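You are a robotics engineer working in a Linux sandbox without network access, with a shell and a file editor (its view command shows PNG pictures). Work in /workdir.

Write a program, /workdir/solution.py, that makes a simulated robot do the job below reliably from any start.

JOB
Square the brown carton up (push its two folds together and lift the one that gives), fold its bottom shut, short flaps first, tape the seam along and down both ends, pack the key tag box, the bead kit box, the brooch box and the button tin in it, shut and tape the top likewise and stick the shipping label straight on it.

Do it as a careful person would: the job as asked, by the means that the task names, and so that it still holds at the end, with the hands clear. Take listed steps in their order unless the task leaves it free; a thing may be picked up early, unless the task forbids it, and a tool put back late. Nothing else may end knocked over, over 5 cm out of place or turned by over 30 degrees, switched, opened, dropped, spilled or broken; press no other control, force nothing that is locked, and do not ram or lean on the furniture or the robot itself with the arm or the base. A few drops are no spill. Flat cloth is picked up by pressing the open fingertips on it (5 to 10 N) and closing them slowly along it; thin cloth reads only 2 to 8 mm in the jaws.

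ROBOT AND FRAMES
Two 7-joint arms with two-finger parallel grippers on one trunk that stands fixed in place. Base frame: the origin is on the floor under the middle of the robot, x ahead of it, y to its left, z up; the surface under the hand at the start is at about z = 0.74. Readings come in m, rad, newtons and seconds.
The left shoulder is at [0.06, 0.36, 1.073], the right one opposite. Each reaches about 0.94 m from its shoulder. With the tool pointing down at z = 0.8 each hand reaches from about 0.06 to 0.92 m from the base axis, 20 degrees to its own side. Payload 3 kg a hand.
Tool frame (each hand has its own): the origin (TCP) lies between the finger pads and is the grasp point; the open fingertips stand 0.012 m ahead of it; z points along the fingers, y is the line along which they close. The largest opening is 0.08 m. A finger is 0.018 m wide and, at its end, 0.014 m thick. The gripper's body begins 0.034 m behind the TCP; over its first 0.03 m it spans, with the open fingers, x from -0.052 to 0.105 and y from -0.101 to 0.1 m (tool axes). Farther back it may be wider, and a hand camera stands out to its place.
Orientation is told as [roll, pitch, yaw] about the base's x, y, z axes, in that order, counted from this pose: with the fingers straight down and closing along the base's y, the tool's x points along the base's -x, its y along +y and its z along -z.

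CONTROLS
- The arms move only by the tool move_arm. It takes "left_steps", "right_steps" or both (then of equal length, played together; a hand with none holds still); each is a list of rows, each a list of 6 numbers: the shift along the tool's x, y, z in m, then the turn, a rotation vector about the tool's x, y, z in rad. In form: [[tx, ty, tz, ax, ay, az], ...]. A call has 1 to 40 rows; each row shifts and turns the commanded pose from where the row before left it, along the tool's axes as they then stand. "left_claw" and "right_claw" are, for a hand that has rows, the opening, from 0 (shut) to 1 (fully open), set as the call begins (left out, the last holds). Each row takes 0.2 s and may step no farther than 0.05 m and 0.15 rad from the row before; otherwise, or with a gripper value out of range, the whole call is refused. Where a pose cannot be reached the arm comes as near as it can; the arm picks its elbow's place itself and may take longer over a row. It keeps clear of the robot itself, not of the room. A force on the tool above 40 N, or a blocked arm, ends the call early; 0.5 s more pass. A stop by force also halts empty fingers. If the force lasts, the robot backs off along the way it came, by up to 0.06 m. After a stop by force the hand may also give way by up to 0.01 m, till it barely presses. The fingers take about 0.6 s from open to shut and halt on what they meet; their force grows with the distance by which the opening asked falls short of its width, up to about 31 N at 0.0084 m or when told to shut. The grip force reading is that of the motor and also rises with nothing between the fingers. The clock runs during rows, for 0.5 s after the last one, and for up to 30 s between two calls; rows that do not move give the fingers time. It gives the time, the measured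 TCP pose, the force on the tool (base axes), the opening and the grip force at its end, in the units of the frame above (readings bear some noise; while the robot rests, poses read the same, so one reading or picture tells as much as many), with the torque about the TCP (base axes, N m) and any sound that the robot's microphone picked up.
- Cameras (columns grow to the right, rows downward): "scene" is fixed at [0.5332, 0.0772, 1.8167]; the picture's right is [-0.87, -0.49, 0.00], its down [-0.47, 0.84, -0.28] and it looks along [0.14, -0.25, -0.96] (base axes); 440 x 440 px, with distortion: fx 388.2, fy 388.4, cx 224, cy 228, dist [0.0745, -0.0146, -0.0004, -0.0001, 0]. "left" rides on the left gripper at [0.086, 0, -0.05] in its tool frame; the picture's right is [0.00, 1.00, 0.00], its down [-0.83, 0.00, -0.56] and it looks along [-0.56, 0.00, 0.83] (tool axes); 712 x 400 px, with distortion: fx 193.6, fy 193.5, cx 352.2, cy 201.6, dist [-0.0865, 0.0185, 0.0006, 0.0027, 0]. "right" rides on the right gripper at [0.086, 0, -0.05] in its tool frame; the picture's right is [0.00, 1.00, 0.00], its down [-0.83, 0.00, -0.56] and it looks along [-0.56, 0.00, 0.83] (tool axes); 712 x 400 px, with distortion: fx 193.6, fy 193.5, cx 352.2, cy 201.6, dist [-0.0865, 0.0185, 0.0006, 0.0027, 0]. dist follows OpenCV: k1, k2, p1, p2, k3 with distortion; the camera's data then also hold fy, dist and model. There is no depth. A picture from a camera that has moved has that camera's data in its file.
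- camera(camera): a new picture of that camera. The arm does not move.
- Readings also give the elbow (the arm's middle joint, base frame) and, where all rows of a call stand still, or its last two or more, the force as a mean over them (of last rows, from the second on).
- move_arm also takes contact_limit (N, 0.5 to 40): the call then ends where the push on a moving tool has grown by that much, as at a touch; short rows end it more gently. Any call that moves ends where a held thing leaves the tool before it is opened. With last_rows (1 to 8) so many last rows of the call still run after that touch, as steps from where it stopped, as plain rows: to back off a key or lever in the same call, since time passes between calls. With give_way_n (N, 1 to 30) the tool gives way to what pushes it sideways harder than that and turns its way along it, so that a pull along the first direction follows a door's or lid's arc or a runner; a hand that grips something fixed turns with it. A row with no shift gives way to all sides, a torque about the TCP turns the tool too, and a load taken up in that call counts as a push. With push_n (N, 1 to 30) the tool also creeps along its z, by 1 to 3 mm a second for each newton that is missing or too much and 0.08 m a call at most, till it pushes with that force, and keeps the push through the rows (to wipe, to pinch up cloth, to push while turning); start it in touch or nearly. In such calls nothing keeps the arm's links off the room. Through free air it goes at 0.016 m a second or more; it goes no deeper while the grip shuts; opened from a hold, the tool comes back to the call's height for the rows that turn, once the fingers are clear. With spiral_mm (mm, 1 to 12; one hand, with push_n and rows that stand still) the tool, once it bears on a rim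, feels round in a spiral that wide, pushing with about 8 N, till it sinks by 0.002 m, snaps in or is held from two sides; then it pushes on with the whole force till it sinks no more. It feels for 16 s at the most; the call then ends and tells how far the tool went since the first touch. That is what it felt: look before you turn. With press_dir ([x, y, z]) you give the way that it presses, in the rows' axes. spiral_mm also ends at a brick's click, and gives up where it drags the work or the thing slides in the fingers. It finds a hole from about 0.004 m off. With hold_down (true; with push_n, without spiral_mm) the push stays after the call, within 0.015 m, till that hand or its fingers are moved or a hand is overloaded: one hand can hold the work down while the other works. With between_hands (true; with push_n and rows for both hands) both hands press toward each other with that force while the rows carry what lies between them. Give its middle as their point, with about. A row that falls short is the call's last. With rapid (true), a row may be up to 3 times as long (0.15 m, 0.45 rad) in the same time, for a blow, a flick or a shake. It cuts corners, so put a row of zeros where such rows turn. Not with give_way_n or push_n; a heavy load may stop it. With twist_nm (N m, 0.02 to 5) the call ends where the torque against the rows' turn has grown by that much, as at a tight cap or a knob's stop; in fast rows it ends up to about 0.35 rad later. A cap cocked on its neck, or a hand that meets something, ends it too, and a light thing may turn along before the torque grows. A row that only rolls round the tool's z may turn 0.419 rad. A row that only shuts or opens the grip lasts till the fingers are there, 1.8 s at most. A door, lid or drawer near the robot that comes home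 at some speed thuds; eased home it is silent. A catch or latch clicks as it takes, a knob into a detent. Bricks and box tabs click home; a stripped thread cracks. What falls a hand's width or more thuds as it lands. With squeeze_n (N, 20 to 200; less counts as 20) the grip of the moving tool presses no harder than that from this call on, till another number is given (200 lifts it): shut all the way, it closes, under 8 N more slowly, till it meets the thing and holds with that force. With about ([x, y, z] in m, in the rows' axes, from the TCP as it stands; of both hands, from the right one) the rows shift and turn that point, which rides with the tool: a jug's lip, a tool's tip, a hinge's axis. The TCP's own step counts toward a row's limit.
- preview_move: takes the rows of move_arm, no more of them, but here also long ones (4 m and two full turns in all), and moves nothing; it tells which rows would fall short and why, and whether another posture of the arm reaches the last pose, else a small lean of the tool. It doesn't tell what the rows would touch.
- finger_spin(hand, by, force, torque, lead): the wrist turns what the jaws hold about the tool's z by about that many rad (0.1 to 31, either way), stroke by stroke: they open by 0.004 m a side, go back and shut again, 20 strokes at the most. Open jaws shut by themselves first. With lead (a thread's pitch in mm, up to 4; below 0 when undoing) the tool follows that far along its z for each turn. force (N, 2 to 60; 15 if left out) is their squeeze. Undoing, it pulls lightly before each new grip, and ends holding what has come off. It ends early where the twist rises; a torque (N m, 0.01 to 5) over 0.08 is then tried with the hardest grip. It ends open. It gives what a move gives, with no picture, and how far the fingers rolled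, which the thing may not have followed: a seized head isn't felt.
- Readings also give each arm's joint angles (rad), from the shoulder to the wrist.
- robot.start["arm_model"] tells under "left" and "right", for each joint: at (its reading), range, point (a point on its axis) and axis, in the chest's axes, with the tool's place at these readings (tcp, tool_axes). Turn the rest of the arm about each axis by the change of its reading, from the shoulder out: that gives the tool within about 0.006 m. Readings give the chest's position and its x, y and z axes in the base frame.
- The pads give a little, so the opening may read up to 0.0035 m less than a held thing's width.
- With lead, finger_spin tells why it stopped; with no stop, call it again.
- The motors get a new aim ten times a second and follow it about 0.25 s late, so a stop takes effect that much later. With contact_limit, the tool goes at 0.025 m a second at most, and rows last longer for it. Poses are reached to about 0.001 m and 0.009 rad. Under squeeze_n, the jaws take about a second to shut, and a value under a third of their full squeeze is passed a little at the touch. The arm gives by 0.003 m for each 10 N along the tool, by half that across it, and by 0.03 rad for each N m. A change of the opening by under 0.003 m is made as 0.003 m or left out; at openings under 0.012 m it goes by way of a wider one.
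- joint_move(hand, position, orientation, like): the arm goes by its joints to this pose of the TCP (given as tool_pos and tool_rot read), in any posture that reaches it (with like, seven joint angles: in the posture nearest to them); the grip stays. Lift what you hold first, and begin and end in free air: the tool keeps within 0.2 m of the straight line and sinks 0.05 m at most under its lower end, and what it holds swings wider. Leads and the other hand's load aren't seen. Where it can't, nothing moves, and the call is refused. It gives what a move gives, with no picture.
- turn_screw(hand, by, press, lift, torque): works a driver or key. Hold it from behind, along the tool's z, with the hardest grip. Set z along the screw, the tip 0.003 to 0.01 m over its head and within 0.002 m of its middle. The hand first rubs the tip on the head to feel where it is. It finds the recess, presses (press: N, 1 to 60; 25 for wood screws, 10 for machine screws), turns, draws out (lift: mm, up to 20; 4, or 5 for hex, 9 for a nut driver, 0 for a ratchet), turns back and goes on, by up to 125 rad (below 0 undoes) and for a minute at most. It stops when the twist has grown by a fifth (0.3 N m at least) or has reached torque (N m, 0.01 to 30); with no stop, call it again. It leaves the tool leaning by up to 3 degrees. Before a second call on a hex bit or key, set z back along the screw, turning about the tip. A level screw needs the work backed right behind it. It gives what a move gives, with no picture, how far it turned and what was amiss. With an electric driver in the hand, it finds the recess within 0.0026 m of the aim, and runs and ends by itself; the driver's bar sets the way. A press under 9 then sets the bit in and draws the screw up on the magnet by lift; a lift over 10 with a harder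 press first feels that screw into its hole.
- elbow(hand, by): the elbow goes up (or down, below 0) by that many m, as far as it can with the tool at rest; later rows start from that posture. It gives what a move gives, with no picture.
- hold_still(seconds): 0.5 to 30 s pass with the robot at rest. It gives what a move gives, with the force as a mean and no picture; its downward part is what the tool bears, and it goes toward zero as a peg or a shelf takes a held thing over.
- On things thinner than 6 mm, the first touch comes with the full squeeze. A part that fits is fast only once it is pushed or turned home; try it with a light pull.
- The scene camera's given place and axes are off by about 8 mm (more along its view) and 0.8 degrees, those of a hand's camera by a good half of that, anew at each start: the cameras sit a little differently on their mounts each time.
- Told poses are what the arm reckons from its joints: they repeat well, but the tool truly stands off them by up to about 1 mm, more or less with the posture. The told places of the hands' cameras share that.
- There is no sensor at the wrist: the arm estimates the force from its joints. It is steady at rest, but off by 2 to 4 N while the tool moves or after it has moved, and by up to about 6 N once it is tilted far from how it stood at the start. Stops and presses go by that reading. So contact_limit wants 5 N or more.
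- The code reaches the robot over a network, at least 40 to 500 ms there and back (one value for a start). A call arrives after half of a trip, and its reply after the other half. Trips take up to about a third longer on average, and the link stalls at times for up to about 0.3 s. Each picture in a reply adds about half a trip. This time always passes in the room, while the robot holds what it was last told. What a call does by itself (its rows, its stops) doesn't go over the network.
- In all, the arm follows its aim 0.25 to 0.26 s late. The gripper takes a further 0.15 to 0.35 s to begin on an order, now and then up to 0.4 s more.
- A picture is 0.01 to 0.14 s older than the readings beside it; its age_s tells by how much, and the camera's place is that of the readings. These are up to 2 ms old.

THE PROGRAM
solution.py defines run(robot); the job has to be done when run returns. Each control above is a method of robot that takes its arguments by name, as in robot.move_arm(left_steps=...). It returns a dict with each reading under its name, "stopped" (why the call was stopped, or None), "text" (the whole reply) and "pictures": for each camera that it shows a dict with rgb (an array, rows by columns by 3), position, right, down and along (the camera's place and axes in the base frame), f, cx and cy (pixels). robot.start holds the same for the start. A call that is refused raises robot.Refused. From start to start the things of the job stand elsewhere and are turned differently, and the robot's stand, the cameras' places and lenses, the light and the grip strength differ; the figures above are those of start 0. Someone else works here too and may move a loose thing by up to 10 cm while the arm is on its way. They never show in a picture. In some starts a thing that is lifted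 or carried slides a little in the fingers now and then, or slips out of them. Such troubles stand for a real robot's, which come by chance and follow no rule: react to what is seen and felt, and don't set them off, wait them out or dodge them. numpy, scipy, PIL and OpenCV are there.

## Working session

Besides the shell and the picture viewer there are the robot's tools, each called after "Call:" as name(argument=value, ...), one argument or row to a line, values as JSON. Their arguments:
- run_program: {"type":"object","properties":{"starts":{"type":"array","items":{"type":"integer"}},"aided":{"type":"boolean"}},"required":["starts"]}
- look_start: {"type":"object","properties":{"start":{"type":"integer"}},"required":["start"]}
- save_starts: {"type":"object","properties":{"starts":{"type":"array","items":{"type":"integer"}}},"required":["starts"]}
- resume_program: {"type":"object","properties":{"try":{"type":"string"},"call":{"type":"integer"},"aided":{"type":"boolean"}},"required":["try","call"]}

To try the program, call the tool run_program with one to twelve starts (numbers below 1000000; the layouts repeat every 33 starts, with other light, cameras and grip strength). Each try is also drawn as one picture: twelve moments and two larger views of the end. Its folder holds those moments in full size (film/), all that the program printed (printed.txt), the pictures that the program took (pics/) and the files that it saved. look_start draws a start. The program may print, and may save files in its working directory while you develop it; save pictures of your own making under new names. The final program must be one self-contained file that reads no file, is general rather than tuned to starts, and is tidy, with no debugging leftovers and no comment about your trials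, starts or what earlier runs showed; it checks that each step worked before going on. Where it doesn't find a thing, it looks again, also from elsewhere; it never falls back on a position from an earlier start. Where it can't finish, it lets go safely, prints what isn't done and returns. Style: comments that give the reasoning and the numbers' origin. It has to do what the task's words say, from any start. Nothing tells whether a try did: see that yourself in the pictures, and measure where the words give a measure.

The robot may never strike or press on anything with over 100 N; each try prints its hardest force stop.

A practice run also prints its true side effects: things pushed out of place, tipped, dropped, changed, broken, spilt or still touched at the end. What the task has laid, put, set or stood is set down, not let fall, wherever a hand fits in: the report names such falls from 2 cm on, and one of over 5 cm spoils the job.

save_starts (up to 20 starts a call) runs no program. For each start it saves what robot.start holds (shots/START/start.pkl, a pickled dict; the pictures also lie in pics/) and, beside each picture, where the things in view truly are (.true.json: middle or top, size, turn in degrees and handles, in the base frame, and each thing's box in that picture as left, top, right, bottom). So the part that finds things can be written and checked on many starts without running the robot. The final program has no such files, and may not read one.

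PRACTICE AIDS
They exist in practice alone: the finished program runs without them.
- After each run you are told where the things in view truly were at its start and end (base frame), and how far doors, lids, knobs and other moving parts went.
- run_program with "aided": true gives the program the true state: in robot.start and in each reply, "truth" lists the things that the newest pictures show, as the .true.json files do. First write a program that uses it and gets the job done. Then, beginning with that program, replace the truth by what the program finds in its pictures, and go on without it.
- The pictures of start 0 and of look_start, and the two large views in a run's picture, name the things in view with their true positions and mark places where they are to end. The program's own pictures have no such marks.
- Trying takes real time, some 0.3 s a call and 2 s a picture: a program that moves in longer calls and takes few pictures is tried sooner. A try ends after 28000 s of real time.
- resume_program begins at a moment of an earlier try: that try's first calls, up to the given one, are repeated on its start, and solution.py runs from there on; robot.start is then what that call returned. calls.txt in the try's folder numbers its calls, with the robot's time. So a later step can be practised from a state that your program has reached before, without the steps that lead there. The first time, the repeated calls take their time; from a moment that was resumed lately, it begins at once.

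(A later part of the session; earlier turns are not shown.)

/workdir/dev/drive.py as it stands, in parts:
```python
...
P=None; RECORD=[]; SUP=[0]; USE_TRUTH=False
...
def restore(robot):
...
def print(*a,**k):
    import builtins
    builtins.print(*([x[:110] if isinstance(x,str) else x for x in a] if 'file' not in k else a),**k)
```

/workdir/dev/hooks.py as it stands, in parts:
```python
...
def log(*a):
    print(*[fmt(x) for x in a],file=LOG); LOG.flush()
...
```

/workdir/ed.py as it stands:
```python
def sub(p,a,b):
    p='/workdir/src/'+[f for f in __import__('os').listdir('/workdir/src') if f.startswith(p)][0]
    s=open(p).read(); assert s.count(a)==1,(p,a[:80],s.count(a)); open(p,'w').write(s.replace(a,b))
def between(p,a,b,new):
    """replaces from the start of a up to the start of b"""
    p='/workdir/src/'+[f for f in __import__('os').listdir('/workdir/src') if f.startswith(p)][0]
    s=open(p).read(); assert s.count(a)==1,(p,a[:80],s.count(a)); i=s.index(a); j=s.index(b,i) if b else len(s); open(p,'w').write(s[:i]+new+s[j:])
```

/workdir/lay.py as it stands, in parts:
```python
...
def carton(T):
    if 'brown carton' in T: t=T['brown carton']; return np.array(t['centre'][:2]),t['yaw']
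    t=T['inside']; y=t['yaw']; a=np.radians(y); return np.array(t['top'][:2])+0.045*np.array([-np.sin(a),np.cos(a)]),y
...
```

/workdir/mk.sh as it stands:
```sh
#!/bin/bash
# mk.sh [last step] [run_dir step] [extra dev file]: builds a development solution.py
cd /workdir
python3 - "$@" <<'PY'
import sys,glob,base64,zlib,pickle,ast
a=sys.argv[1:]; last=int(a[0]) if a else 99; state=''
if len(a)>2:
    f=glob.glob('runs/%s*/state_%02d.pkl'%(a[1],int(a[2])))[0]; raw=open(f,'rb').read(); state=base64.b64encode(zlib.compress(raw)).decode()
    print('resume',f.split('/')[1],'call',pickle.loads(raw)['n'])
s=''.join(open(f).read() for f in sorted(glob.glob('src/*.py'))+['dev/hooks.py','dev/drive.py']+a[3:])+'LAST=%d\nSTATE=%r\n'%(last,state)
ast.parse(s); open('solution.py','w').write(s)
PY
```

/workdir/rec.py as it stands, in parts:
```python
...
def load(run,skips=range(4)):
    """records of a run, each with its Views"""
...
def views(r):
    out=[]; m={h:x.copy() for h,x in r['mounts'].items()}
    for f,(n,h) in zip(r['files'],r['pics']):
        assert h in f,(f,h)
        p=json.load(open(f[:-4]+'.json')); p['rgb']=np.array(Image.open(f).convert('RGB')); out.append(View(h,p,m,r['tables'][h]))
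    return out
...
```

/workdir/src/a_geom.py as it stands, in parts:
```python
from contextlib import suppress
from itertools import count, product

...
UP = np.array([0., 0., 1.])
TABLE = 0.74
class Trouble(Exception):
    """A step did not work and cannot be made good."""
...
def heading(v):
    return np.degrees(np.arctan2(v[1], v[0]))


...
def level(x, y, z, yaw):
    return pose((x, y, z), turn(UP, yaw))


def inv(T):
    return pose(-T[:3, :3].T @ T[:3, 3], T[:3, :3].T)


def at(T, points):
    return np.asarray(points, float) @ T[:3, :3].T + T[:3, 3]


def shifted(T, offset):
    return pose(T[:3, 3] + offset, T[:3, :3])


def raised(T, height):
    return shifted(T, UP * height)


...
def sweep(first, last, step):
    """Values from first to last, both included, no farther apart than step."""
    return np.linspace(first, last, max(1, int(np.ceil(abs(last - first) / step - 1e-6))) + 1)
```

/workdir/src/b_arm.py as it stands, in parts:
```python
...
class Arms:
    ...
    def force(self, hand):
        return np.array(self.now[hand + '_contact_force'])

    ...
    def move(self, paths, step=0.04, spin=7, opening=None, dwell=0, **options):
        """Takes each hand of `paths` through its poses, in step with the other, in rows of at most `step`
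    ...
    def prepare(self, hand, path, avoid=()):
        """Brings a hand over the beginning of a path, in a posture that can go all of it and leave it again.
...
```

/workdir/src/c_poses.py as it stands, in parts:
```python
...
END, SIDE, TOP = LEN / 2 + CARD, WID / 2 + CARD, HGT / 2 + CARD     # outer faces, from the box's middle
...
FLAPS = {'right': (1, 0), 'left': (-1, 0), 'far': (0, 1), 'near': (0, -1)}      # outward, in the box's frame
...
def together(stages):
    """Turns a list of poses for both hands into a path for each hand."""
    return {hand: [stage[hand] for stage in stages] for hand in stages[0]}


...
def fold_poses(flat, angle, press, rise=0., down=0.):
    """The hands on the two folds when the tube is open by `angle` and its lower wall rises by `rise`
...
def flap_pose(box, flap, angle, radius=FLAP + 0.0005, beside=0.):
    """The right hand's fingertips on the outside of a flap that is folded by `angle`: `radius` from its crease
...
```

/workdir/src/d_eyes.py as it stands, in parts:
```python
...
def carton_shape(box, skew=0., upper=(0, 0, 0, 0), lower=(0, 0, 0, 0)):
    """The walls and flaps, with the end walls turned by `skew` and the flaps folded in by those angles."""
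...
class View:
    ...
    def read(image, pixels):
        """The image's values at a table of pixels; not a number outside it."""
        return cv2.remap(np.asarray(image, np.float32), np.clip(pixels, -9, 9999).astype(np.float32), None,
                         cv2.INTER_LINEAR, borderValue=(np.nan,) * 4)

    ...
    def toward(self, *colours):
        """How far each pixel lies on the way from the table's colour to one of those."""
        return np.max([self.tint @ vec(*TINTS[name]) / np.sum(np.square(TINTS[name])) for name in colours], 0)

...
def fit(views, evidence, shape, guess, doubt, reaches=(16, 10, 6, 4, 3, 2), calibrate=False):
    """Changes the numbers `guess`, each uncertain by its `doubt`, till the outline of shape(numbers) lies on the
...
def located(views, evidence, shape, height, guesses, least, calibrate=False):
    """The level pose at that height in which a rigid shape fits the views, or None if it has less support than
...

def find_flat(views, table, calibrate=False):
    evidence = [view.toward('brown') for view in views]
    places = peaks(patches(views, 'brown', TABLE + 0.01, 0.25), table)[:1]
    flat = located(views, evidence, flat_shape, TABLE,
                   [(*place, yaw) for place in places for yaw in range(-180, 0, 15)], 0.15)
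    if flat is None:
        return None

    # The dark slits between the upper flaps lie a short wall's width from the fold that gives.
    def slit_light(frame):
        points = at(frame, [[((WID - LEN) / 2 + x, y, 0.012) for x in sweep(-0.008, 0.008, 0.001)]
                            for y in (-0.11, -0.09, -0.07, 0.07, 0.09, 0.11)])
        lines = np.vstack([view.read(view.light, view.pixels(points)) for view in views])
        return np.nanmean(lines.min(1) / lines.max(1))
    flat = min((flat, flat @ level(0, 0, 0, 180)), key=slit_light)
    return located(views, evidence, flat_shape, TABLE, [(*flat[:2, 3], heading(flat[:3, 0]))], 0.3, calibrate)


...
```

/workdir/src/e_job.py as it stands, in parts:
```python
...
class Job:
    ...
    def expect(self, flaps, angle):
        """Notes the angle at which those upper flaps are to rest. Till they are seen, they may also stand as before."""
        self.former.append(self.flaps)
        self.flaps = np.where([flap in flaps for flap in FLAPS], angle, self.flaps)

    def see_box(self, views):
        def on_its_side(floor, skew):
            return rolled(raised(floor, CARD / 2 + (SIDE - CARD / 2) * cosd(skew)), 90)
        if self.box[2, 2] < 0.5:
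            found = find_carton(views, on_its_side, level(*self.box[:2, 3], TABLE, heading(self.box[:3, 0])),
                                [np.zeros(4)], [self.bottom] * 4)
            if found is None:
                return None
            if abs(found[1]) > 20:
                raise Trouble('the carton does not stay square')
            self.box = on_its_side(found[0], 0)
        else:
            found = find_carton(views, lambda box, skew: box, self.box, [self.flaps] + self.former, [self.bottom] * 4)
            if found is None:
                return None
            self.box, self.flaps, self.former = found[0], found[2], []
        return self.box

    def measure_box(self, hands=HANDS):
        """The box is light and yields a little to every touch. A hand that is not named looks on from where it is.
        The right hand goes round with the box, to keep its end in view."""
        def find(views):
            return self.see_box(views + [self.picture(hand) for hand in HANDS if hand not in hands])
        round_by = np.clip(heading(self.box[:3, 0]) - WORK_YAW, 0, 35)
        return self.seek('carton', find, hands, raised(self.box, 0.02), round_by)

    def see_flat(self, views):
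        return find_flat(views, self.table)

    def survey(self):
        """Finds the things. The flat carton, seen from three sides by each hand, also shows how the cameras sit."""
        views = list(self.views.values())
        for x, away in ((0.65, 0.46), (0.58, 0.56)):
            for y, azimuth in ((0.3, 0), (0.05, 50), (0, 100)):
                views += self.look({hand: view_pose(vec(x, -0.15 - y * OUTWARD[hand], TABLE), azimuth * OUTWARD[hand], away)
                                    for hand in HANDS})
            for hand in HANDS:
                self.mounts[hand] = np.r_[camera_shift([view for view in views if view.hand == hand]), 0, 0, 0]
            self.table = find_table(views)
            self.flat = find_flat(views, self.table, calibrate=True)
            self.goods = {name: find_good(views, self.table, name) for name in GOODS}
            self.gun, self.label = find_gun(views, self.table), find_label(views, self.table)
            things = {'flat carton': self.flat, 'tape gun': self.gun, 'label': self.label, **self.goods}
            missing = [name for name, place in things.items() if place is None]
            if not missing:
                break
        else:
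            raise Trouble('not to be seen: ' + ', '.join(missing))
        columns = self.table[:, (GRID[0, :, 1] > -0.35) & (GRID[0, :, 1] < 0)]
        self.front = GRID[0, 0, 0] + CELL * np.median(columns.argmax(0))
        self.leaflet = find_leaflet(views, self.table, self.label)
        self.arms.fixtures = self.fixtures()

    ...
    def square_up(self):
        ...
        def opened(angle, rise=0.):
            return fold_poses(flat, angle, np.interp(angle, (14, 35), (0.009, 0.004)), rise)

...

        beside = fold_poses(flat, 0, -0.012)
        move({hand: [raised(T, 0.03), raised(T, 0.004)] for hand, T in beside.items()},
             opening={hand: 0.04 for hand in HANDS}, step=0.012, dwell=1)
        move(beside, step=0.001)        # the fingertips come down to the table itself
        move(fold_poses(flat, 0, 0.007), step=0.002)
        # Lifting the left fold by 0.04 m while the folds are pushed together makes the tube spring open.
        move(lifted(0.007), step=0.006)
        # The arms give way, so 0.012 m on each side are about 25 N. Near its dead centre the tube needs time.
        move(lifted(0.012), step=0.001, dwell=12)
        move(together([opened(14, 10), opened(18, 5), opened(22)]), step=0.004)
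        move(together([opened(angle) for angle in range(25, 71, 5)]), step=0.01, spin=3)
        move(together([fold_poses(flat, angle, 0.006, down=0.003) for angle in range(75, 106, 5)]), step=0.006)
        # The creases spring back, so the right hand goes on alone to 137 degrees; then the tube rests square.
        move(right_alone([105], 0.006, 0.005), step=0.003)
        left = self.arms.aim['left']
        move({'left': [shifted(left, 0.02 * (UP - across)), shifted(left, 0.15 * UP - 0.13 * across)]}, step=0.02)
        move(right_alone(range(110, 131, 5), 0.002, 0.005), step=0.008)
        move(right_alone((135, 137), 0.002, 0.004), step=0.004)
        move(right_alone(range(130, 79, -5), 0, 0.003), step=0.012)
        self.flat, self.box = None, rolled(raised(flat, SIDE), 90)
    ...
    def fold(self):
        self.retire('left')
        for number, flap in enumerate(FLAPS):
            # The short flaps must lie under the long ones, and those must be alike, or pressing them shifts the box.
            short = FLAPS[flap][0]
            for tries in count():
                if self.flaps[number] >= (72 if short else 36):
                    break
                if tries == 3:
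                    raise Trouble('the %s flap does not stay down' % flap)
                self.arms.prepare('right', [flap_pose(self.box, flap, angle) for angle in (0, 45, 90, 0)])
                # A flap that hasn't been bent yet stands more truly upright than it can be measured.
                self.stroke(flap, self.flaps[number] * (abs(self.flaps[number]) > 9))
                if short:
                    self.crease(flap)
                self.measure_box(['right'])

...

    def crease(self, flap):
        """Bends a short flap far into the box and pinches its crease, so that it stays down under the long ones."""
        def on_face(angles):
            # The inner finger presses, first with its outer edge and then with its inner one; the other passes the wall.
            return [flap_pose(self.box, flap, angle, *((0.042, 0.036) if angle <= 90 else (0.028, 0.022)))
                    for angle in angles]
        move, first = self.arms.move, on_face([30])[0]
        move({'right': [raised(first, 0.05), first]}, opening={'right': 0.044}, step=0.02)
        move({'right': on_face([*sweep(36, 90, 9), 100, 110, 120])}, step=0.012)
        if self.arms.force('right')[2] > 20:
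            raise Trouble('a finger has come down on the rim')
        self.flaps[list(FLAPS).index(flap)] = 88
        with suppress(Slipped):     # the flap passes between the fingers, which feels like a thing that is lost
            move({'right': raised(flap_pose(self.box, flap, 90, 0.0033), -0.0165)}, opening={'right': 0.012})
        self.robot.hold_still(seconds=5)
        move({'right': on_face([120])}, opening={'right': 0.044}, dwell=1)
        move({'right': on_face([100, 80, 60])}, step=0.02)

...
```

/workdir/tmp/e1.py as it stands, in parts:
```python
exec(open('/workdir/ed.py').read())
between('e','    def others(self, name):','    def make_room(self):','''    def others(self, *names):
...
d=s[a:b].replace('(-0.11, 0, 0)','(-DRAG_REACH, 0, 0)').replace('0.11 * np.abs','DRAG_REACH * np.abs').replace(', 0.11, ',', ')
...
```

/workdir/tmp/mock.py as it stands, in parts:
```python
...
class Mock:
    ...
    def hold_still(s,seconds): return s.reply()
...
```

```bash
cd /workdir; cat > dev/s1.py <<'EOF'
def run(robot):
    job,S=restore(robot); arms=job.arms
    arms.now=P.hold_still(seconds=0.5)
    flat=level(0.551,-0.14,TABLE,-87.127); across=flat[:3,0]; move=arms.move
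    arms.aim=fold_poses(flat,0,0.007)
    def lifted(press,h=0.04):
        poses = fold_poses(flat, 0, press)
        return {**poses, 'left': shifted(poses['left'], UP * h + across * 0.002*(h/0.04)**2)}
    def tell(tag):
        P.camera(camera='left'); T=P.truth; log('   ',tag,{n:T[n]['now'] for n in P.fresh if 'wall' in n},[ (T[n]['centre'],T[n]['tilt']) for n in P.fresh if n=='brown carton'])
    tell('start')
    move(lifted(0.007), step=0.006); tell('lift')
    move(lifted(0.012), step=0.001, dwell=12); tell('12')
    for k in range(3):
        move(lifted(0.012), dwell=12); tell('12 more')
    for p in (0.013,0.014,0.015,0.016):
        move(lifted(p), step=0.001, dwell=12); tell(p)
EOF
./mk.sh 99 121_start8 2 dev/s1.py
```

```text
resume 121_start8 call 58
```

Call:
resume_program(
  try="121_start8",
  call=67,
  aided=true,
)

```text
start 8: the program ran to its end; ended at 155 s after 22 calls; force stops 0; side effects: order carton is still touched; order carton back is still touched; order carton left is still touched; picture: runs/122_start8/film.png
truly, at the start (base frame, m): brown carton middle [0.568, -0.082, 0.742], turned -78.0 degrees; key tag box middle [0.42, 0.081, 0.754], turned 98.0 degrees; brown carton inside top [0.525, -0.091, 0.818], turned -78.0 degrees; bead kit box middle [0.473, 0.211, 0.757], turned -25.0 degrees; brooch box middle [0.612, 0.276, 0.756], turned -90.0 degrees; button tin middle [0.563, 0.095, 0.754], turned -68.0 degrees; shipping label middle [0.762, 0.05, 0.815], turned -62.0 degrees; brown carton back wall middle [0.598, -0.229, 0.751], turned to 178.0 degrees (shut 90.0, open 0.0); brown carton back top flap middle [0.686, -0.211, 0.751], turned to 0.0 degrees (shut 90.0, open 0.0); brown carton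 back bottom flap middle [0.511, -0.247, 0.751], turned to 0.0 degrees (shut 90.0, open 0.0); brown carton left wall middle [0.561, -0.048, 0.748], turned to 2.0 degrees (shut 90.0, open 0.0); brown carton front top flap middle [0.655, -0.065, 0.742], turned to 0.0 degrees (shut 90.0, open 0.0); brown carton left top flap middle [0.645, -0.031, 0.748], turned to 0.0 degrees (shut 90.0, open 0.0); brown carton front bottom flap middle [0.481, -0.1, 0.742], turned to 0.0 degrees (shut 90.0, open 0.0); brown carton left bottom flap middle [0.478, -0.065, 0.748], turned to 0.0 degrees (shut 90.0, open 0.0); label feeder middle [0.785, 0.062, 0.777], turned -62.0 degrees
truly, at the end (base frame, m): brown carton middle [0.547, -0.066, 0.761], turned -87.0 degrees; key tag box middle [0.508, 0.299, 0.754], turned -180.0 degrees; brown carton inside top [0.504, -0.081, 0.836], turned -87.0 degrees; brooch box middle [0.612, 0.276, 0.756], turned -90.0 degrees; button tin middle [0.67, 0.2, 0.754], turned -66.0 degrees; shipping label middle [0.762, 0.05, 0.815], turned -62.0 degrees; brown carton left wall middle [0.546, -0.033, 0.786], turned to 11.9 degrees (shut 90.0, open 0.0); brown carton right wall middle [0.557, -0.249, 0.744], turned to 11.9 degrees (shut 90.0, open 0.0); brown carton left top flap middle [0.631, -0.028, 0.786], turned to -0.0 degrees (shut 90.0, open 0.0); brown carton back wall middle [0.555, -0.216, 0.77], turned to 168.1 degrees (shut 90.0, open 0.0); brown carton right top flap middle [0.642, -0.245, 0.744], turned to 0.0 degrees (shut 90.0, open 0.0); brown carton right bottom flap middle [0.472, -0.253, 0.744], turned to -0.0 degrees (shut 90.0, open 0.0); brown carton left bottom flap middle [0.461, -0.037, 0.786], turned to -0.0 degrees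 (shut 90.0, open 0.0); brown carton back top flap middle [0.644, -0.211, 0.77], turned to -0.0 degrees (shut 90.0, open 0.0); brown carton front top flap middle [0.636, -0.061, 0.761], turned to 0.1 degrees (shut 90.0, open 0.0); brown carton back bottom flap middle [0.466, -0.221, 0.77], turned to -0.0 degrees (shut 90.0, open 0.0)
truly, parts that move: brown carton back wall turns from 90 (shut) to 0 (open) degrees: 178 at the start, 167.9 to 178 on the way, 168.1 at the end; brown carton back top flap turns from 90 (shut) to 0 (open) degrees: 0 at the start, 0 to 0 on the way, -0 at the end; brown carton back bottom flap turns from 90 (shut) to 0 (open) degrees: 0 at the start, 0 to 0 on the way, -0 at the end; brown carton left wall turns from 90 (shut) to 0 (open) degrees: 2 at the start, 2 to 12.1 on the way, 11.9 at the end; brown carton front top flap turns from 90 (shut) to 0 (open) degrees: 0 at the start, 0 to 0.1 on the way, 0.1 at the end; brown carton left top flap turns from 90 (shut) to 0 (open) degrees: 0 at the start, 0 to 0 on the way, -0 at the end; brown carton front bottom flap turns from 90 (shut) to 0 (open) degrees: 0 at the start, 0 to 0 on the way, 0 at the end; brown carton left bottom flap turns from 90 (shut) to 0 (open) degrees: 0 at the start, 0 to 0 on the way, -0 at the end
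```

```bash
cd /workdir; cat $(ls -d runs/* | tail -1)/log.txt | sed 's/ q\[[^]]*\]//g; s/ w0[.0-9]*//g' | cut -c1-170
```

```text
#61 t126 hold_still 
    start {'left wall': 2.0, 'right wall': 2.0, 'back wall': 178.0} [([0.547, -0.065, 0.742], 0)]
#63 t128  L [0.543 0.052 0.792] F[0.4 13.3 0.2] R [0.561 -0.334 0.752] F[1.9 -11.5 0.9] 
    lift {'right wall': 2.0, 'left wall': 2.0, 'back wall': 178.0} [([0.547, -0.065, 0.769], 6)]
#65 t132  L [0.544 0.051 0.791] F[-0.6 20.7 1.9] R [0.561 -0.333 0.752] F[1.2 -22.1 3.3] 
    12 {'left wall': 11.9, 'right wall': 11.9, 'back wall': 168.1} [([0.547, -0.066, 0.761], 10)]
#67 t135  L [0.544 0.051 0.791] F[-0.5 20.7 1.8] R [0.561 -0.333 0.752] F[1.2 -22.2 2.9] 
    12 more {'left wall': 11.9, 'right wall': 11.9, 'back wall': 168.1} [([0.547, -0.066, 0.761], 10)]
#69 t138  L [0.544 0.051 0.791] F[-0.4 20.8 1.8] R [0.561 -0.333 0.752] F[1.1 -22.1 3.1] 
    12 more {'left wall': 11.9, 'right wall': 11.9, 'back wall': 168.1} [([0.547, -0.066, 0.761], 10)]
#71 t142  L [0.544 0.051 0.791] F[-0.5 20.7 1.9] R [0.561 -0.333 0.752] F[1.2 -22.2 3] 
    12 more {'left wall': 11.9, 'right wall': 11.9, 'back wall': 168.1} [([0.547, -0.066, 0.761], 10)]
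#73 t145  L [0.544 0.051 0.791] F[-1.2 23.3 2.7] R [0.561 -0.333 0.752] F[0 -24.5 3.4] 
    0.013 {'left wall': 12.0, 'right wall': 12.0, 'back wall': 168.0} [([0.547, -0.066, 0.761], 10)]
#75 t148  L [0.544 0.051 0.791] F[-0.9 25.1 2.8] R [0.561 -0.333 0.752] F[-1 -26.2 3.8] 
    0.014 {'left wall': 11.9, 'right wall': 11.9, 'back wall': 168.1} [([0.547, -0.066, 0.761], 10)]
#77 t151  L [0.544 0.051 0.791] F[-1.2 27.8 2.9] R [0.561 -0.333 0.752] F[-0.6 -29 3.9] 
    0.015 {'left wall': 12.1, 'right wall': 12.1, 'back wall': 167.9} [([0.547, -0.066, 0.761], 10)]
#79 t154  L [0.544 0.051 0.791] F[-1.2 30.2 3.3] R [0.561 -0.333 0.752] F[0.6 -31.6 3.8] 
    0.016 {'left wall': 11.9, 'right wall': 11.9, 'back wall': 168.1} [([0.547, -0.066, 0.761], 10)]
```

```bash
cd /workdir; python3 - <<'EOF'
s=open('dev/s1.py').read()
s=s[:s.index("    tell('start')")]+'''    arms.aim=lifted(0.012); tell('start')
    for k in range(2):
        move(lifted(0.012), dwell=12); tell('12 more')
    for p in (0.013,0.014,0.015,0.016):
        move(lifted(p), step=0.001, dwell=6); tell(p)
'''
open('dev/s1.py','w').write(s)
EOF
./mk.sh 99 121_start8 2 dev/s1.py
```

```text
resume 121_start8 call 58
```

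Call:
resume_program(
  try="121_start8",
  call=69,
  aided=true,
)

```text
start 8: the program ran to its end; ended at 146 s after 16 calls; force stops 0; side effects: order carton is still touched; order carton back is still touched; order carton left is still touched; picture: runs/123_start8/film.png
truly, at the start (base frame, m): brown carton middle [0.568, -0.082, 0.742], turned -78.0 degrees; key tag box middle [0.42, 0.081, 0.754], turned 98.0 degrees; brown carton inside top [0.525, -0.091, 0.818], turned -78.0 degrees; bead kit box middle [0.473, 0.211, 0.757], turned -25.0 degrees; brooch box middle [0.612, 0.276, 0.756], turned -90.0 degrees; button tin middle [0.563, 0.095, 0.754], turned -68.0 degrees; shipping label middle [0.762, 0.05, 0.815], turned -62.0 degrees; brown carton back wall middle [0.598, -0.229, 0.751], turned to 178.0 degrees (shut 90.0, open 0.0); brown carton back top flap middle [0.686, -0.211, 0.751], turned to 0.0 degrees (shut 90.0, open 0.0); brown carton back bottom flap middle [0.511, -0.247, 0.751], turned to 0.0 degrees (shut 90.0, open 0.0); brown carton left wall middle [0.561, -0.048, 0.748], turned to 2.0 degrees (shut 90.0, open 0.0); brown carton front top flap middle [0.655, -0.065, 0.742], turned to 0.0 degrees (shut 90.0, open 0.0); brown carton left top flap middle [0.645, -0.031, 0.748], turned to 0.0 degrees (shut 90.0, open 0.0); brown carton front bottom flap middle [0.481, -0.1, 0.742], turned to 0.0 degrees (shut 90.0, open 0.0); brown carton left bottom flap middle [0.478, -0.065, 0.748], turned to 0.0 degrees (shut 90.0, open 0.0); label feeder middle [0.785, 0.062, 0.777], turned -62.0 degrees
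truly, at the end (base frame, m): brown carton middle [0.548, -0.066, 0.761], turned -87.0 degrees; key tag box middle [0.508, 0.299, 0.754], turned -180.0 degrees; brown carton inside top [0.504, -0.081, 0.836], turned -87.0 degrees; brooch box middle [0.612, 0.276, 0.756], turned -90.0 degrees; button tin middle [0.67, 0.2, 0.754], turned -66.0 degrees; shipping label middle [0.762, 0.05, 0.815], turned -62.0 degrees; brown carton left wall middle [0.546, -0.033, 0.787], turned to 12.0 degrees (shut 90.0, open 0.0); brown carton right wall middle [0.557, -0.249, 0.744], turned to 12.0 degrees (shut 90.0, open 0.0); brown carton left top flap middle [0.631, -0.028, 0.787], turned to -0.0 degrees (shut 90.0, open 0.0); brown carton back wall middle [0.555, -0.216, 0.77], turned to 168.0 degrees (shut 90.0, open 0.0); brown carton right top flap middle [0.642, -0.245, 0.744], turned to 0.0 degrees (shut 90.0, open 0.0); brown carton right bottom flap middle [0.472, -0.253, 0.744], turned to -0.0 degrees (shut 90.0, open 0.0); brown carton left bottom flap middle [0.461, -0.037, 0.787], turned to -0.0 degrees (shut 90.0, open 0.0); brown carton back top flap middle [0.644, -0.212, 0.77], turned to -0.0 degrees (shut 90.0, open 0.0); brown carton front top flap middle [0.636, -0.061, 0.761], turned to 0.1 degrees (shut 90.0, open 0.0); brown carton back bottom flap middle [0.466, -0.221, 0.77], turned to -0.0 degrees (shut 90.0, open 0.0)
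truly, parts that move: brown carton back wall turns from 90 (shut) to 0 (open) degrees: 178 at the start, 167.9 to 178 on the way, 168 at the end; brown carton back top flap turns from 90 (shut) to 0 (open) degrees: 0 at the start, 0 to 0 on the way, -0 at the end; brown carton back bottom flap turns from 90 (shut) to 0 (open) degrees: 0 at the start, 0 to 0 on the way, -0 at the end; brown carton left wall turns from 90 (shut) to 0 (open) degrees: 2 at the start, 2 to 12.1 on the way, 12 at the end; brown carton front top flap turns from 90 (shut) to 0 (open) degrees: 0 at the start, 0 to 0.1 on the way, 0.1 at the end; brown carton left top flap turns from 90 (shut) to 0 (open) degrees: 0 at the start, 0 to 0 on the way, -0 at the end; brown carton front bottom flap turns from 90 (shut) to 0 (open) degrees: 0 at the start, 0 to 0 on the way, 0 at the end; brown carton left bottom flap turns from 90 (shut) to 0 (open) degrees: 0 at the start, 0 to 0 on the way, -0 at the end
```

```bash
cd /workdir; cat $(ls -d runs/* | tail -1)/log.txt | sed 's/ q\[[^]]*\]//g; s/ w0[.0-9]*//g' | cut -c1-170
```

```text
#61 t132 hold_still 
    start {'right wall': 2.0, 'left wall': 2.0, 'back wall': 178.0} [([0.547, -0.066, 0.768], 6)]
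#63 t135  L [0.544 0.052 0.791] F[-1.6 23.8 2.1] R [0.561 -0.334 0.752] F[-0.8 -21.3 2.8] 
    12 more {'right wall': 2.0, 'left wall': 2.0, 'back wall': 178.0} [([0.547, -0.066, 0.768], 6)]
#65 t138  L [0.544 0.052 0.791] F[-1.6 23.7 2.1] R [0.561 -0.334 0.752] F[-0.6 -21.5 3] 
    12 more {'right wall': 2.0, 'left wall': 2.0, 'back wall': 178.0} [([0.547, -0.066, 0.768], 6)]
#67 t140  L [0.544 0.051 0.791] F[-1.6 23.7 3.1] R [0.561 -0.333 0.752] F[0.7 -23.9 3.3] 
    0.013 {'left wall': 11.9, 'right wall': 11.9, 'back wall': 168.1} [([0.548, -0.066, 0.761], 10)]
#69 t142  L [0.544 0.051 0.791] F[-1.3 26.1 3.7] R [0.561 -0.333 0.752] F[1.4 -27.1 3.3] 
    0.014 {'left wall': 12.1, 'right wall': 12.1, 'back wall': 167.9} [([0.548, -0.066, 0.761], 10)]
#71 t144  L [0.544 0.051 0.791] F[-2.4 28.8 3.9] R [0.561 -0.333 0.752] F[-0.1 -29.2 3.7] 
    0.015 {'left wall': 11.9, 'right wall': 11.9, 'back wall': 168.1} [([0.548, -0.066, 0.761], 10)]
#73 t146  L [0.544 0.051 0.791] F[-1.9 30.2 4.2] R [0.561 -0.333 0.752] F[0.9 -31.7 3.7] 
    0.016 {'left wall': 12.0, 'right wall': 12.0, 'back wall': 168.0} [([0.548, -0.066, 0.761], 10)]
```

```bash
cd /workdir; cat kk.py; cat > tmp/g1.py <<'EOF'
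exec(open('/workdir/rec.py').read())
import sys
def truth_flaps(T,guess):
    c={n:np.array(T[n]['centre']) for n in ('brown carton','back wall','left wall','right wall') if n in T}
    fl={}
    for n,t in T.items():
        if n.endswith('flap'):
            p=at(inv(guess),t['pivot'])
            if p[2]>0.03: fl[max(FLAPS,key=lambda f:np.dot(FLAPS[f],p[:2]/(END,SIDE)))]=t['now']
    return np.array([fl.get(f,np.nan) for f in FLAPS])
for run in sys.argv[1:]:
    R=load(run)
    for r in R:
        if r['name']!='find_carton' or r['args'][0] or r['res'] is None: continue
        _,guess,uppers,lower=r['args']; up=uppers[0]
        if not(max(up[:2])>70 and up[2]<20): continue
        V=views(r); res=r['res']; tf=truth_flaps(r['truth'],res[0])
        def shape(n): return carton_shape(level(*n[:2],guess[2,3],n[2]),n[3],n[4:],lower)
        ev=[v.toward('brown') for v in V]; out=[]
        for k in range(2):
            if up[k]<70: continue
            row=[]
            for a in (88,48):
                u=up.copy(); u[k]=a
                n,s=fit(V,ev,shape,np.r_[res[0][:2,3],heading(res[0][:3,0]),0,u],(0.03,0.03,15,8,5,5,5,5)); row.append('%3.0f s%.2f'%(n[4+k],s))
            out.append('k%d true %3.0f: %s'%(k,tf[k],' | '.join(row)))
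        print(run[:12],r['pics'][0][0],'bot',lower[0],'  '.join(out))
EOF
cd tmp; python3 g1.py 121_start5 121_start6 121_start10 121_start12 2>&1 | tail -40
```

```text
import os,glob; os.chdir('/workdir/tmp')
for f in sorted(glob.glob('/workdir/src/[a-z]_*.py')): exec(compile(open(f).read(),f,'exec'))
np.set_printoptions(precision=3,suppress=True,linewidth=170)
def show(h,q,path,every=4):
    tr=list(follow(h,q,path))
    for Q,P,F in tr[::every]+tr[-1:]: print(Q[0],'E',P[0,3],'W',P[0,4],'%.2f@%d'%(F.min(),F.argmin()+1))
121_start5 112 bot 0 k0 true 107:  88 s0.69 |  48 s0.67
121_start5 127 bot 0 k0 true  89:  87 s0.72 |  49 s0.66  k1 true  92:  88 s0.72 |  48 s0.73
121_start5 474 bot 90 k0 true  50:  88 s0.76 |  48 s0.78
121_start5 489 bot 90 k0 true  50:  88 s0.73 |  48 s0.76  k1 true  87:  89 s0.73 |  48 s0.74
121_start6 151 bot 0 k0 true 107:  88 s0.70 |  56 s0.73
121_start6 167 bot 0 k0 true  88:  87 s0.71 |  56 s0.75  k1 true  92:  88 s0.71 |  50 s0.71
121_start6 563 bot 90 k0 true  86:  88 s0.79 |  48 s0.74
121_start6 578 bot 90 k0 true  86:  88 s0.82 |  48 s0.80  k1 true  87:  89 s0.82 |  53 s0.82
121_start10 140 bot 0 k0 true 107:  88 s0.72 |  50 s0.75
121_start10 156 bot 0 k0 true  88:  87 s0.66 |  49 s0.69  k1 true  93:  88 s0.65 |  48 s0.66
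121_start10 508 bot 90 k0 true  87:  88 s0.80 |  49 s0.76
121_start10 523 bot 90 k0 true  86:  88 s0.79 |  49 s0.75  k1 true  88:  89 s0.79 |  48 s0.76
121_start12 111 bot 0 k0 true 106:  88 s0.71 |  48 s0.67
121_start12 126 bot 0 k0 true  88:  87 s0.78 |  48 s0.77  k1 true  92:  88 s0.78 |  48 s0.78
121_start12 466 bot 90 k0 true  85:  88 s0.71 |  36 s0.73
121_start12 481 bot 90 k0 true  85:  88 s0.76 |  35 s0.78  k1 true  85:  89 s0.76 |  48 s0.74
```

```bash
cd /workdir; cat > tmp/g2.py <<'EOF'
import re,glob,numpy as np
for f in sorted(glob.glob('/workdir/runs/1[12][0-9]_start*/log.txt')):
    L=open(f).read().split('\n'); step=None; out=[]; prev=None; see=''
    for l in L:
        if l.startswith('STEP'): step=int(l.split()[1])
        if 'SEE' in l and 'box at' in l and 'true' in l: see=l
        m=re.match(r'#(\d+) t\d+  R \[([^]]*)\] F\[([^]]*)\] w([\d.]+)',l)
        if m and step in(4,8):
            p=np.array(m[2].split(),float); F=np.array(m[3].split(),float); w=float(m[4])
            if prev is not None and np.linalg.norm(p[:2]-prev[0][:2])<0.002 and -0.022<p[2]-prev[0][2]<-0.012 and (w<0.002 or abs(w-0.05)<0.002):
                out.append('%.0f'%(F[2]-prev[1][2]))
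                if len(out)==8:
                    try: out.append('near '+re.search(r'flaps \[([^]]*)\]',see)[1].split()[3]+'/'+re.search(r'true z\S+ \[([^]]*)\]',see)[1].split()[3])
                    except Exception: pass
            prev=(p,F)
        else: prev=None
    if out: print(f.split('/')[3],' '.join(out))
EOF
python3 tmp/g2.py; for f in runs/1[12][0-9]_start*/log.txt; do grep -B40 "^STEP 8" $f | grep "SEE.*box at" | grep -v good | tail -2 | sed 's/.*box at \[\([^]]*\)\].*/\1/' | tr '\n' '>' ; echo; done | grep -v '^$'
```

```text
110_start19 9 10 13 11 6 8 8 9 near -17/-18
110_start4 11 11 10 16 10 8 8 11 near -18/-18
111_start0 10 10 10 12 6 8 9 10 near -18/-18
111_start13 10 10 11 12
111_start18 9 10 11 12
111_start22 10 10 8 14 9 5 5 11 near -18/-18
115_start1 7 7 10 12 6 6 7 8 near -17/-18
115_start18 10 6 13 13 8 7 10 16 near -18/-18
115_start2 7 8 9 11
115_start24 6 9 10
115_start3 10 10 7 14 7 6 8 0 near -17/-18 9
118_start11 6 11 9 8 7 7 9 11 near -18/-18
118_start2 9 9 10 13 7 8 8 8 near -18/-18
118_start24 10 9 9 13 6 7 7 6 near -17/-18
118_start27 10 13 11 8 7 10
118_start28 9 10 11 12
118_start7 8 8 13 11 9 6 11 9 near -17/-18
121_start10 10 10 9 11 7 7 6 8 near -17/-18
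121_start12 8 10 13 7 7 8 9
121_start5 11 10 16 -2 9 7 6 8 near -11/-18
121_start6 8 10 10 11 8 7 12
0.61 -0.111 -88.881>0.627 -0.115 -98.719>
0.545 -0.088 -87.238>0.563 -0.088 -96.388>
0.629 -0.104 -88.495>0.646 -0.125 -98.025>
0.587 -0.111 -88.172>0.609 -0.116 -99.235>
0.604 -0.097 -87.44>0.62 -0.104 -95.14>
0.554 -0.093 -87.313>0.571 -0.092 -94.677>
0.572 -0.066 -86.584>0.59 -0.074 -94.487>
0.501 -0.106 -87.351>0.517 -0.116 -94.862>
0.628 -0.103 -88.08>0.645 -0.111 -96.639>
0.625 -0.104 -87.975>0.643 -0.11 -96.04>
0.525 -0.08 -87.864>0.542 -0.08 -95.26>
0.503 -0.126 -90.294>0.52 -0.127 -95.683>
0.621 -0.09 -86.949>0.639 -0.116 -98.601>
0.621 -0.106 -86.526>0.638 -0.112 -94.482>
0.614 -0.055 -87.176>0.634 -0.068 -97.498>
0.597 -0.104 -88.048>0.615 -0.124 -97.592>
```

```bash
cd /workdir; python3 - <<'EOF'
exec(open('/workdir/ed.py').read())
# --- square-up
sub('e','''        # The arms give way, so 0.012 m on each side are about 25 N. Near its dead centre the tube needs time.
        move(lifted(0.012), step=0.001, dwell=12)
        move(together([opened(14, 10), opened(18, 5), opened(22)]), step=0.004)
        move(together([opened(angle) for angle in range(25, 71, 5)]), step=0.01, spin=3)
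''','''        # It takes up to 25 N and a moment. The arms give way, so 0.016 m on each side are about 31 N.
        move(lifted(0.016), step=0.001, dwell=8)
        move(together([opened(14, 10), opened(18, 5), opened(22)]), step=0.004)
        # From here on an open tube resists less and less.
        if move(together([opened(angle) for angle in range(25, 71, 5)]), step=0.01, spin=3, contact_limit=12):
            raise Trouble('the carton has not sprung open')
''')
sub('e','''        return find_flat(views, self.table)
''','''        return find_flat(views, self.table, self.flat)
''')
sub('e','self.flat = find_flat(views, self.table, calibrate=True)','self.flat = find_flat(views, self.table)')
sub('d','''def find_flat(views, table, calibrate=False):
''','''def find_flat(views, table, known=None):
    """The flat carton. When it is found for the first time, the cameras' mounts are fitted along with it."""
''')
sub('d','''    flat = min((flat, flat @ level(0, 0, 0, 180)), key=slit_light)
    return located(views, evidence, flat_shape, TABLE, [(*flat[:2, 3], heading(flat[:3, 0]))], 0.3, calibrate)
''','''    flat = min((flat, flat @ level(0, 0, 0, 180)), key=slit_light if known is None else partial(angle_between, known))
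    return located(views, evidence, flat_shape, TABLE, [(*flat[:2, 3], heading(flat[:3, 0]))], 0.3, known is None)
''')
sub('a','from itertools import count, product','from functools import partial\nfrom itertools import count, product')
# --- folding
sub('e','''            self.box, self.flaps, self.former = found[0], found[2], []
''','''            # A flap that hasn't been bent yet stands more truly upright than it can be measured, a short one above all.
            self.box, self.flaps, self.former = found[0], found[2] * (np.abs(found[2]) > (25, 25, 9, 9)), []
''')
between('e','''                if tries == 3:
                    raise Trouble('the %s flap does not stay down' % flap)''','''    def crease(self, flap):''','''                if tries == 4:
                    raise Trouble('the %s flap does not stay down' % flap)
                self.arms.prepare('right', [flap_pose(self.box, flap, angle) for angle in (0, 45, 90, 0)])
                if short and self.flaps[number] > 30:
                    self.crease(flap)
                else:
                    self.stroke(flap, self.flaps[number])
                self.measure_box(['right'])

    def stroke(self, flap, seen):
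        """Presses on a flap's edge and takes it round till it lies level. It springs half of the way back."""
        arms = self.arms
        for first in (seen, seen - 14, seen + 14):      # the fingertips are as wide as 14 degrees of the edge's way
            path = [flap_pose(self.box, flap, angle) for angle in sweep(first, 90, 6)]
            arms.move({'right': raised(path[0], 0.02)}, opening={'right': 0 if FLAPS[flap][0] else 0.05})
            free = arms.force('right')[2]
            arms.move({'right': path[0]}, step=0.005)
            # An upright flap answers with 5 N or more; one that leans in gives way, but can't be missed.
            if seen > 25 or arms.force('right')[2] > free + 3:
                break
            arms.move({'right': raised(path[0], 0.02)})
        else:
            raise Trouble('the edge of the %s flap is not felt' % flap)
        self.expect([flap], 45)
        # A flap that has been bent the other way needs time to take the new bend.
        if arms.move({'right': path[1:]}, step=0.012, dwell=20 * bool(first), contact_limit=25):
            if flap == 'far':       # a short flap is in its way; inside the box's outline that doesn't show
                self.expect(['right', 'left'], 45)
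            raise Trouble('the %s flap is blocked' % flap)
        back = [flap_pose(self.box, flap, angle) for angle in (78, 66, 54, 42, 30)]
        arms.move({'right': back + [raised(back[-1], 0.025)]}, step=0.02)

''')
EOF
grep -n "self.flaps\[list" src/e_job.py; sed -n '/^STEP 4/,/^STEP 5/p' runs/121_start12/log.txt | sed 's/ q\[[^]]*\]//g' | cut -c1-120 | head -60 | tail -32
```

```text
501:        self.flaps[list(FLAPS).index(flap)] = 88
  SEE#112 box at [0.618 -0.118 -84.233] skew 0 flaps [88 4 -3 1] e 0.6 -2.5 1.6 s0.67 true z0.866 [106 -0 -1 0] walls [8
#113 t267  R [0.624 -0.003 1.1] F[1.2 0 -0.3] w0.0801 
#114 t269  R [0.624 -0.003 1.019] F[0.8 1.1 1.1] w0.0000 
#115 t270  R [0.624 -0.003 1.004] F[0 1.8 9.1] w0.0000 
#116 t274  R [0.631 -0.08 0.926] F[1.1 0.1 3.8] w0.0000 
#117 t276  R [0.628 -0.041 1.015] F[0.8 0.7 -1] w0.0000 
#118 t278  R [0.623 0.011 0.961] F[0.9 1.9 0] w0.0437 
#119 t281  R [0.625 -0.009 0.914] F[-0.5 2 7.4] w0.0437 
#120 t282  R [0.625 -0.009 0.912] F[-0.1 1.6 7.7] w0.0147 
#121 t288 hold_still 
#122 t289  R [0.624 -0.008 0.912] F[0.2 1 2.9] w0.0441 
#123 t290  R [0.624 -0.005 0.946] F[-0.2 1.4 -1.3] w0.0441 
#124 t296  R [0.521 -0.272 1.18] F[1.7 1.8 -0.3] w0.0441 
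#125 t297  R [0.521 -0.272 1.18] F[1.8 1.6 -0.4] w0.0801 
  SEE#127 box at [0.62 -0.119 -85.485] skew 2 flaps [87 88 -4 1] e -0.2 -2.3 1.4 s0.71 true z0.866 [88 92 -1 0] walls [8
#128 t303  R [0.66 -0.127 1.1] F[1.1 0.2 0.4] w0.0801 
#129 t304  R [0.7 -0.113 1.021] F[1 0.7 0.4] w0.0500 
#130 t306  R [0.7 -0.112 1.005] F[0.5 1.1 9.9] w0.0500 
#131 t310  R [0.624 -0.118 0.931] F[-0.2 1 9.9] w0.0500 
#132 t312  R [0.662 -0.115 1.016] F[0.8 0.2 -1.6] w0.0500 
#133 t317  R [0.52 -0.271 1.18] F[0.6 1.9 -0.3] w0.0500 
#134 t318  R [0.52 -0.271 1.18] F[0 1.8 -0.6] w0.0801 
  SEE#136 box at [0.626 -0.119 -86.194] skew 2 flaps [86 88 37 2] e -0.5 -2.2 0.7 s0.72 true z0.866 [90 89 45 0] walls [
#137 t324  R [0.546 -0.124 1.1] F[-0.5 0.9 -0.9] w0.0801 
#138 t326  R [0.546 -0.124 1.02] F[0.3 1.1 0.3] w0.0500 
#139 t328  R [0.547 -0.123 1.005] F[-0.2 0.2 13.3] w0.0497 
#140 t331  R [0.624 -0.118 0.933] F[-0.8 0.6 15] w0.0500 
#141 t333  R [0.584 -0.122 1.015] F[1.3 1.9 -1] w0.0500 
#142 t339  R [0.525 -0.27 1.18] F[0.5 2 0.2] w0.0500 
#143 t340  R [0.525 -0.27 1.18] F[-0.2 2.5 -0.1] w0.0801 
  SEE#145 box at [0.624 -0.119 -85.8] skew 2 flaps [88 86 41 45] e 1.0 -1.6 0.6 s0.57 true z0.866 [88 88 45 46] walls [8
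STEP 5 taping the bottom call 145 t340 site [0.62 -0.11]
```

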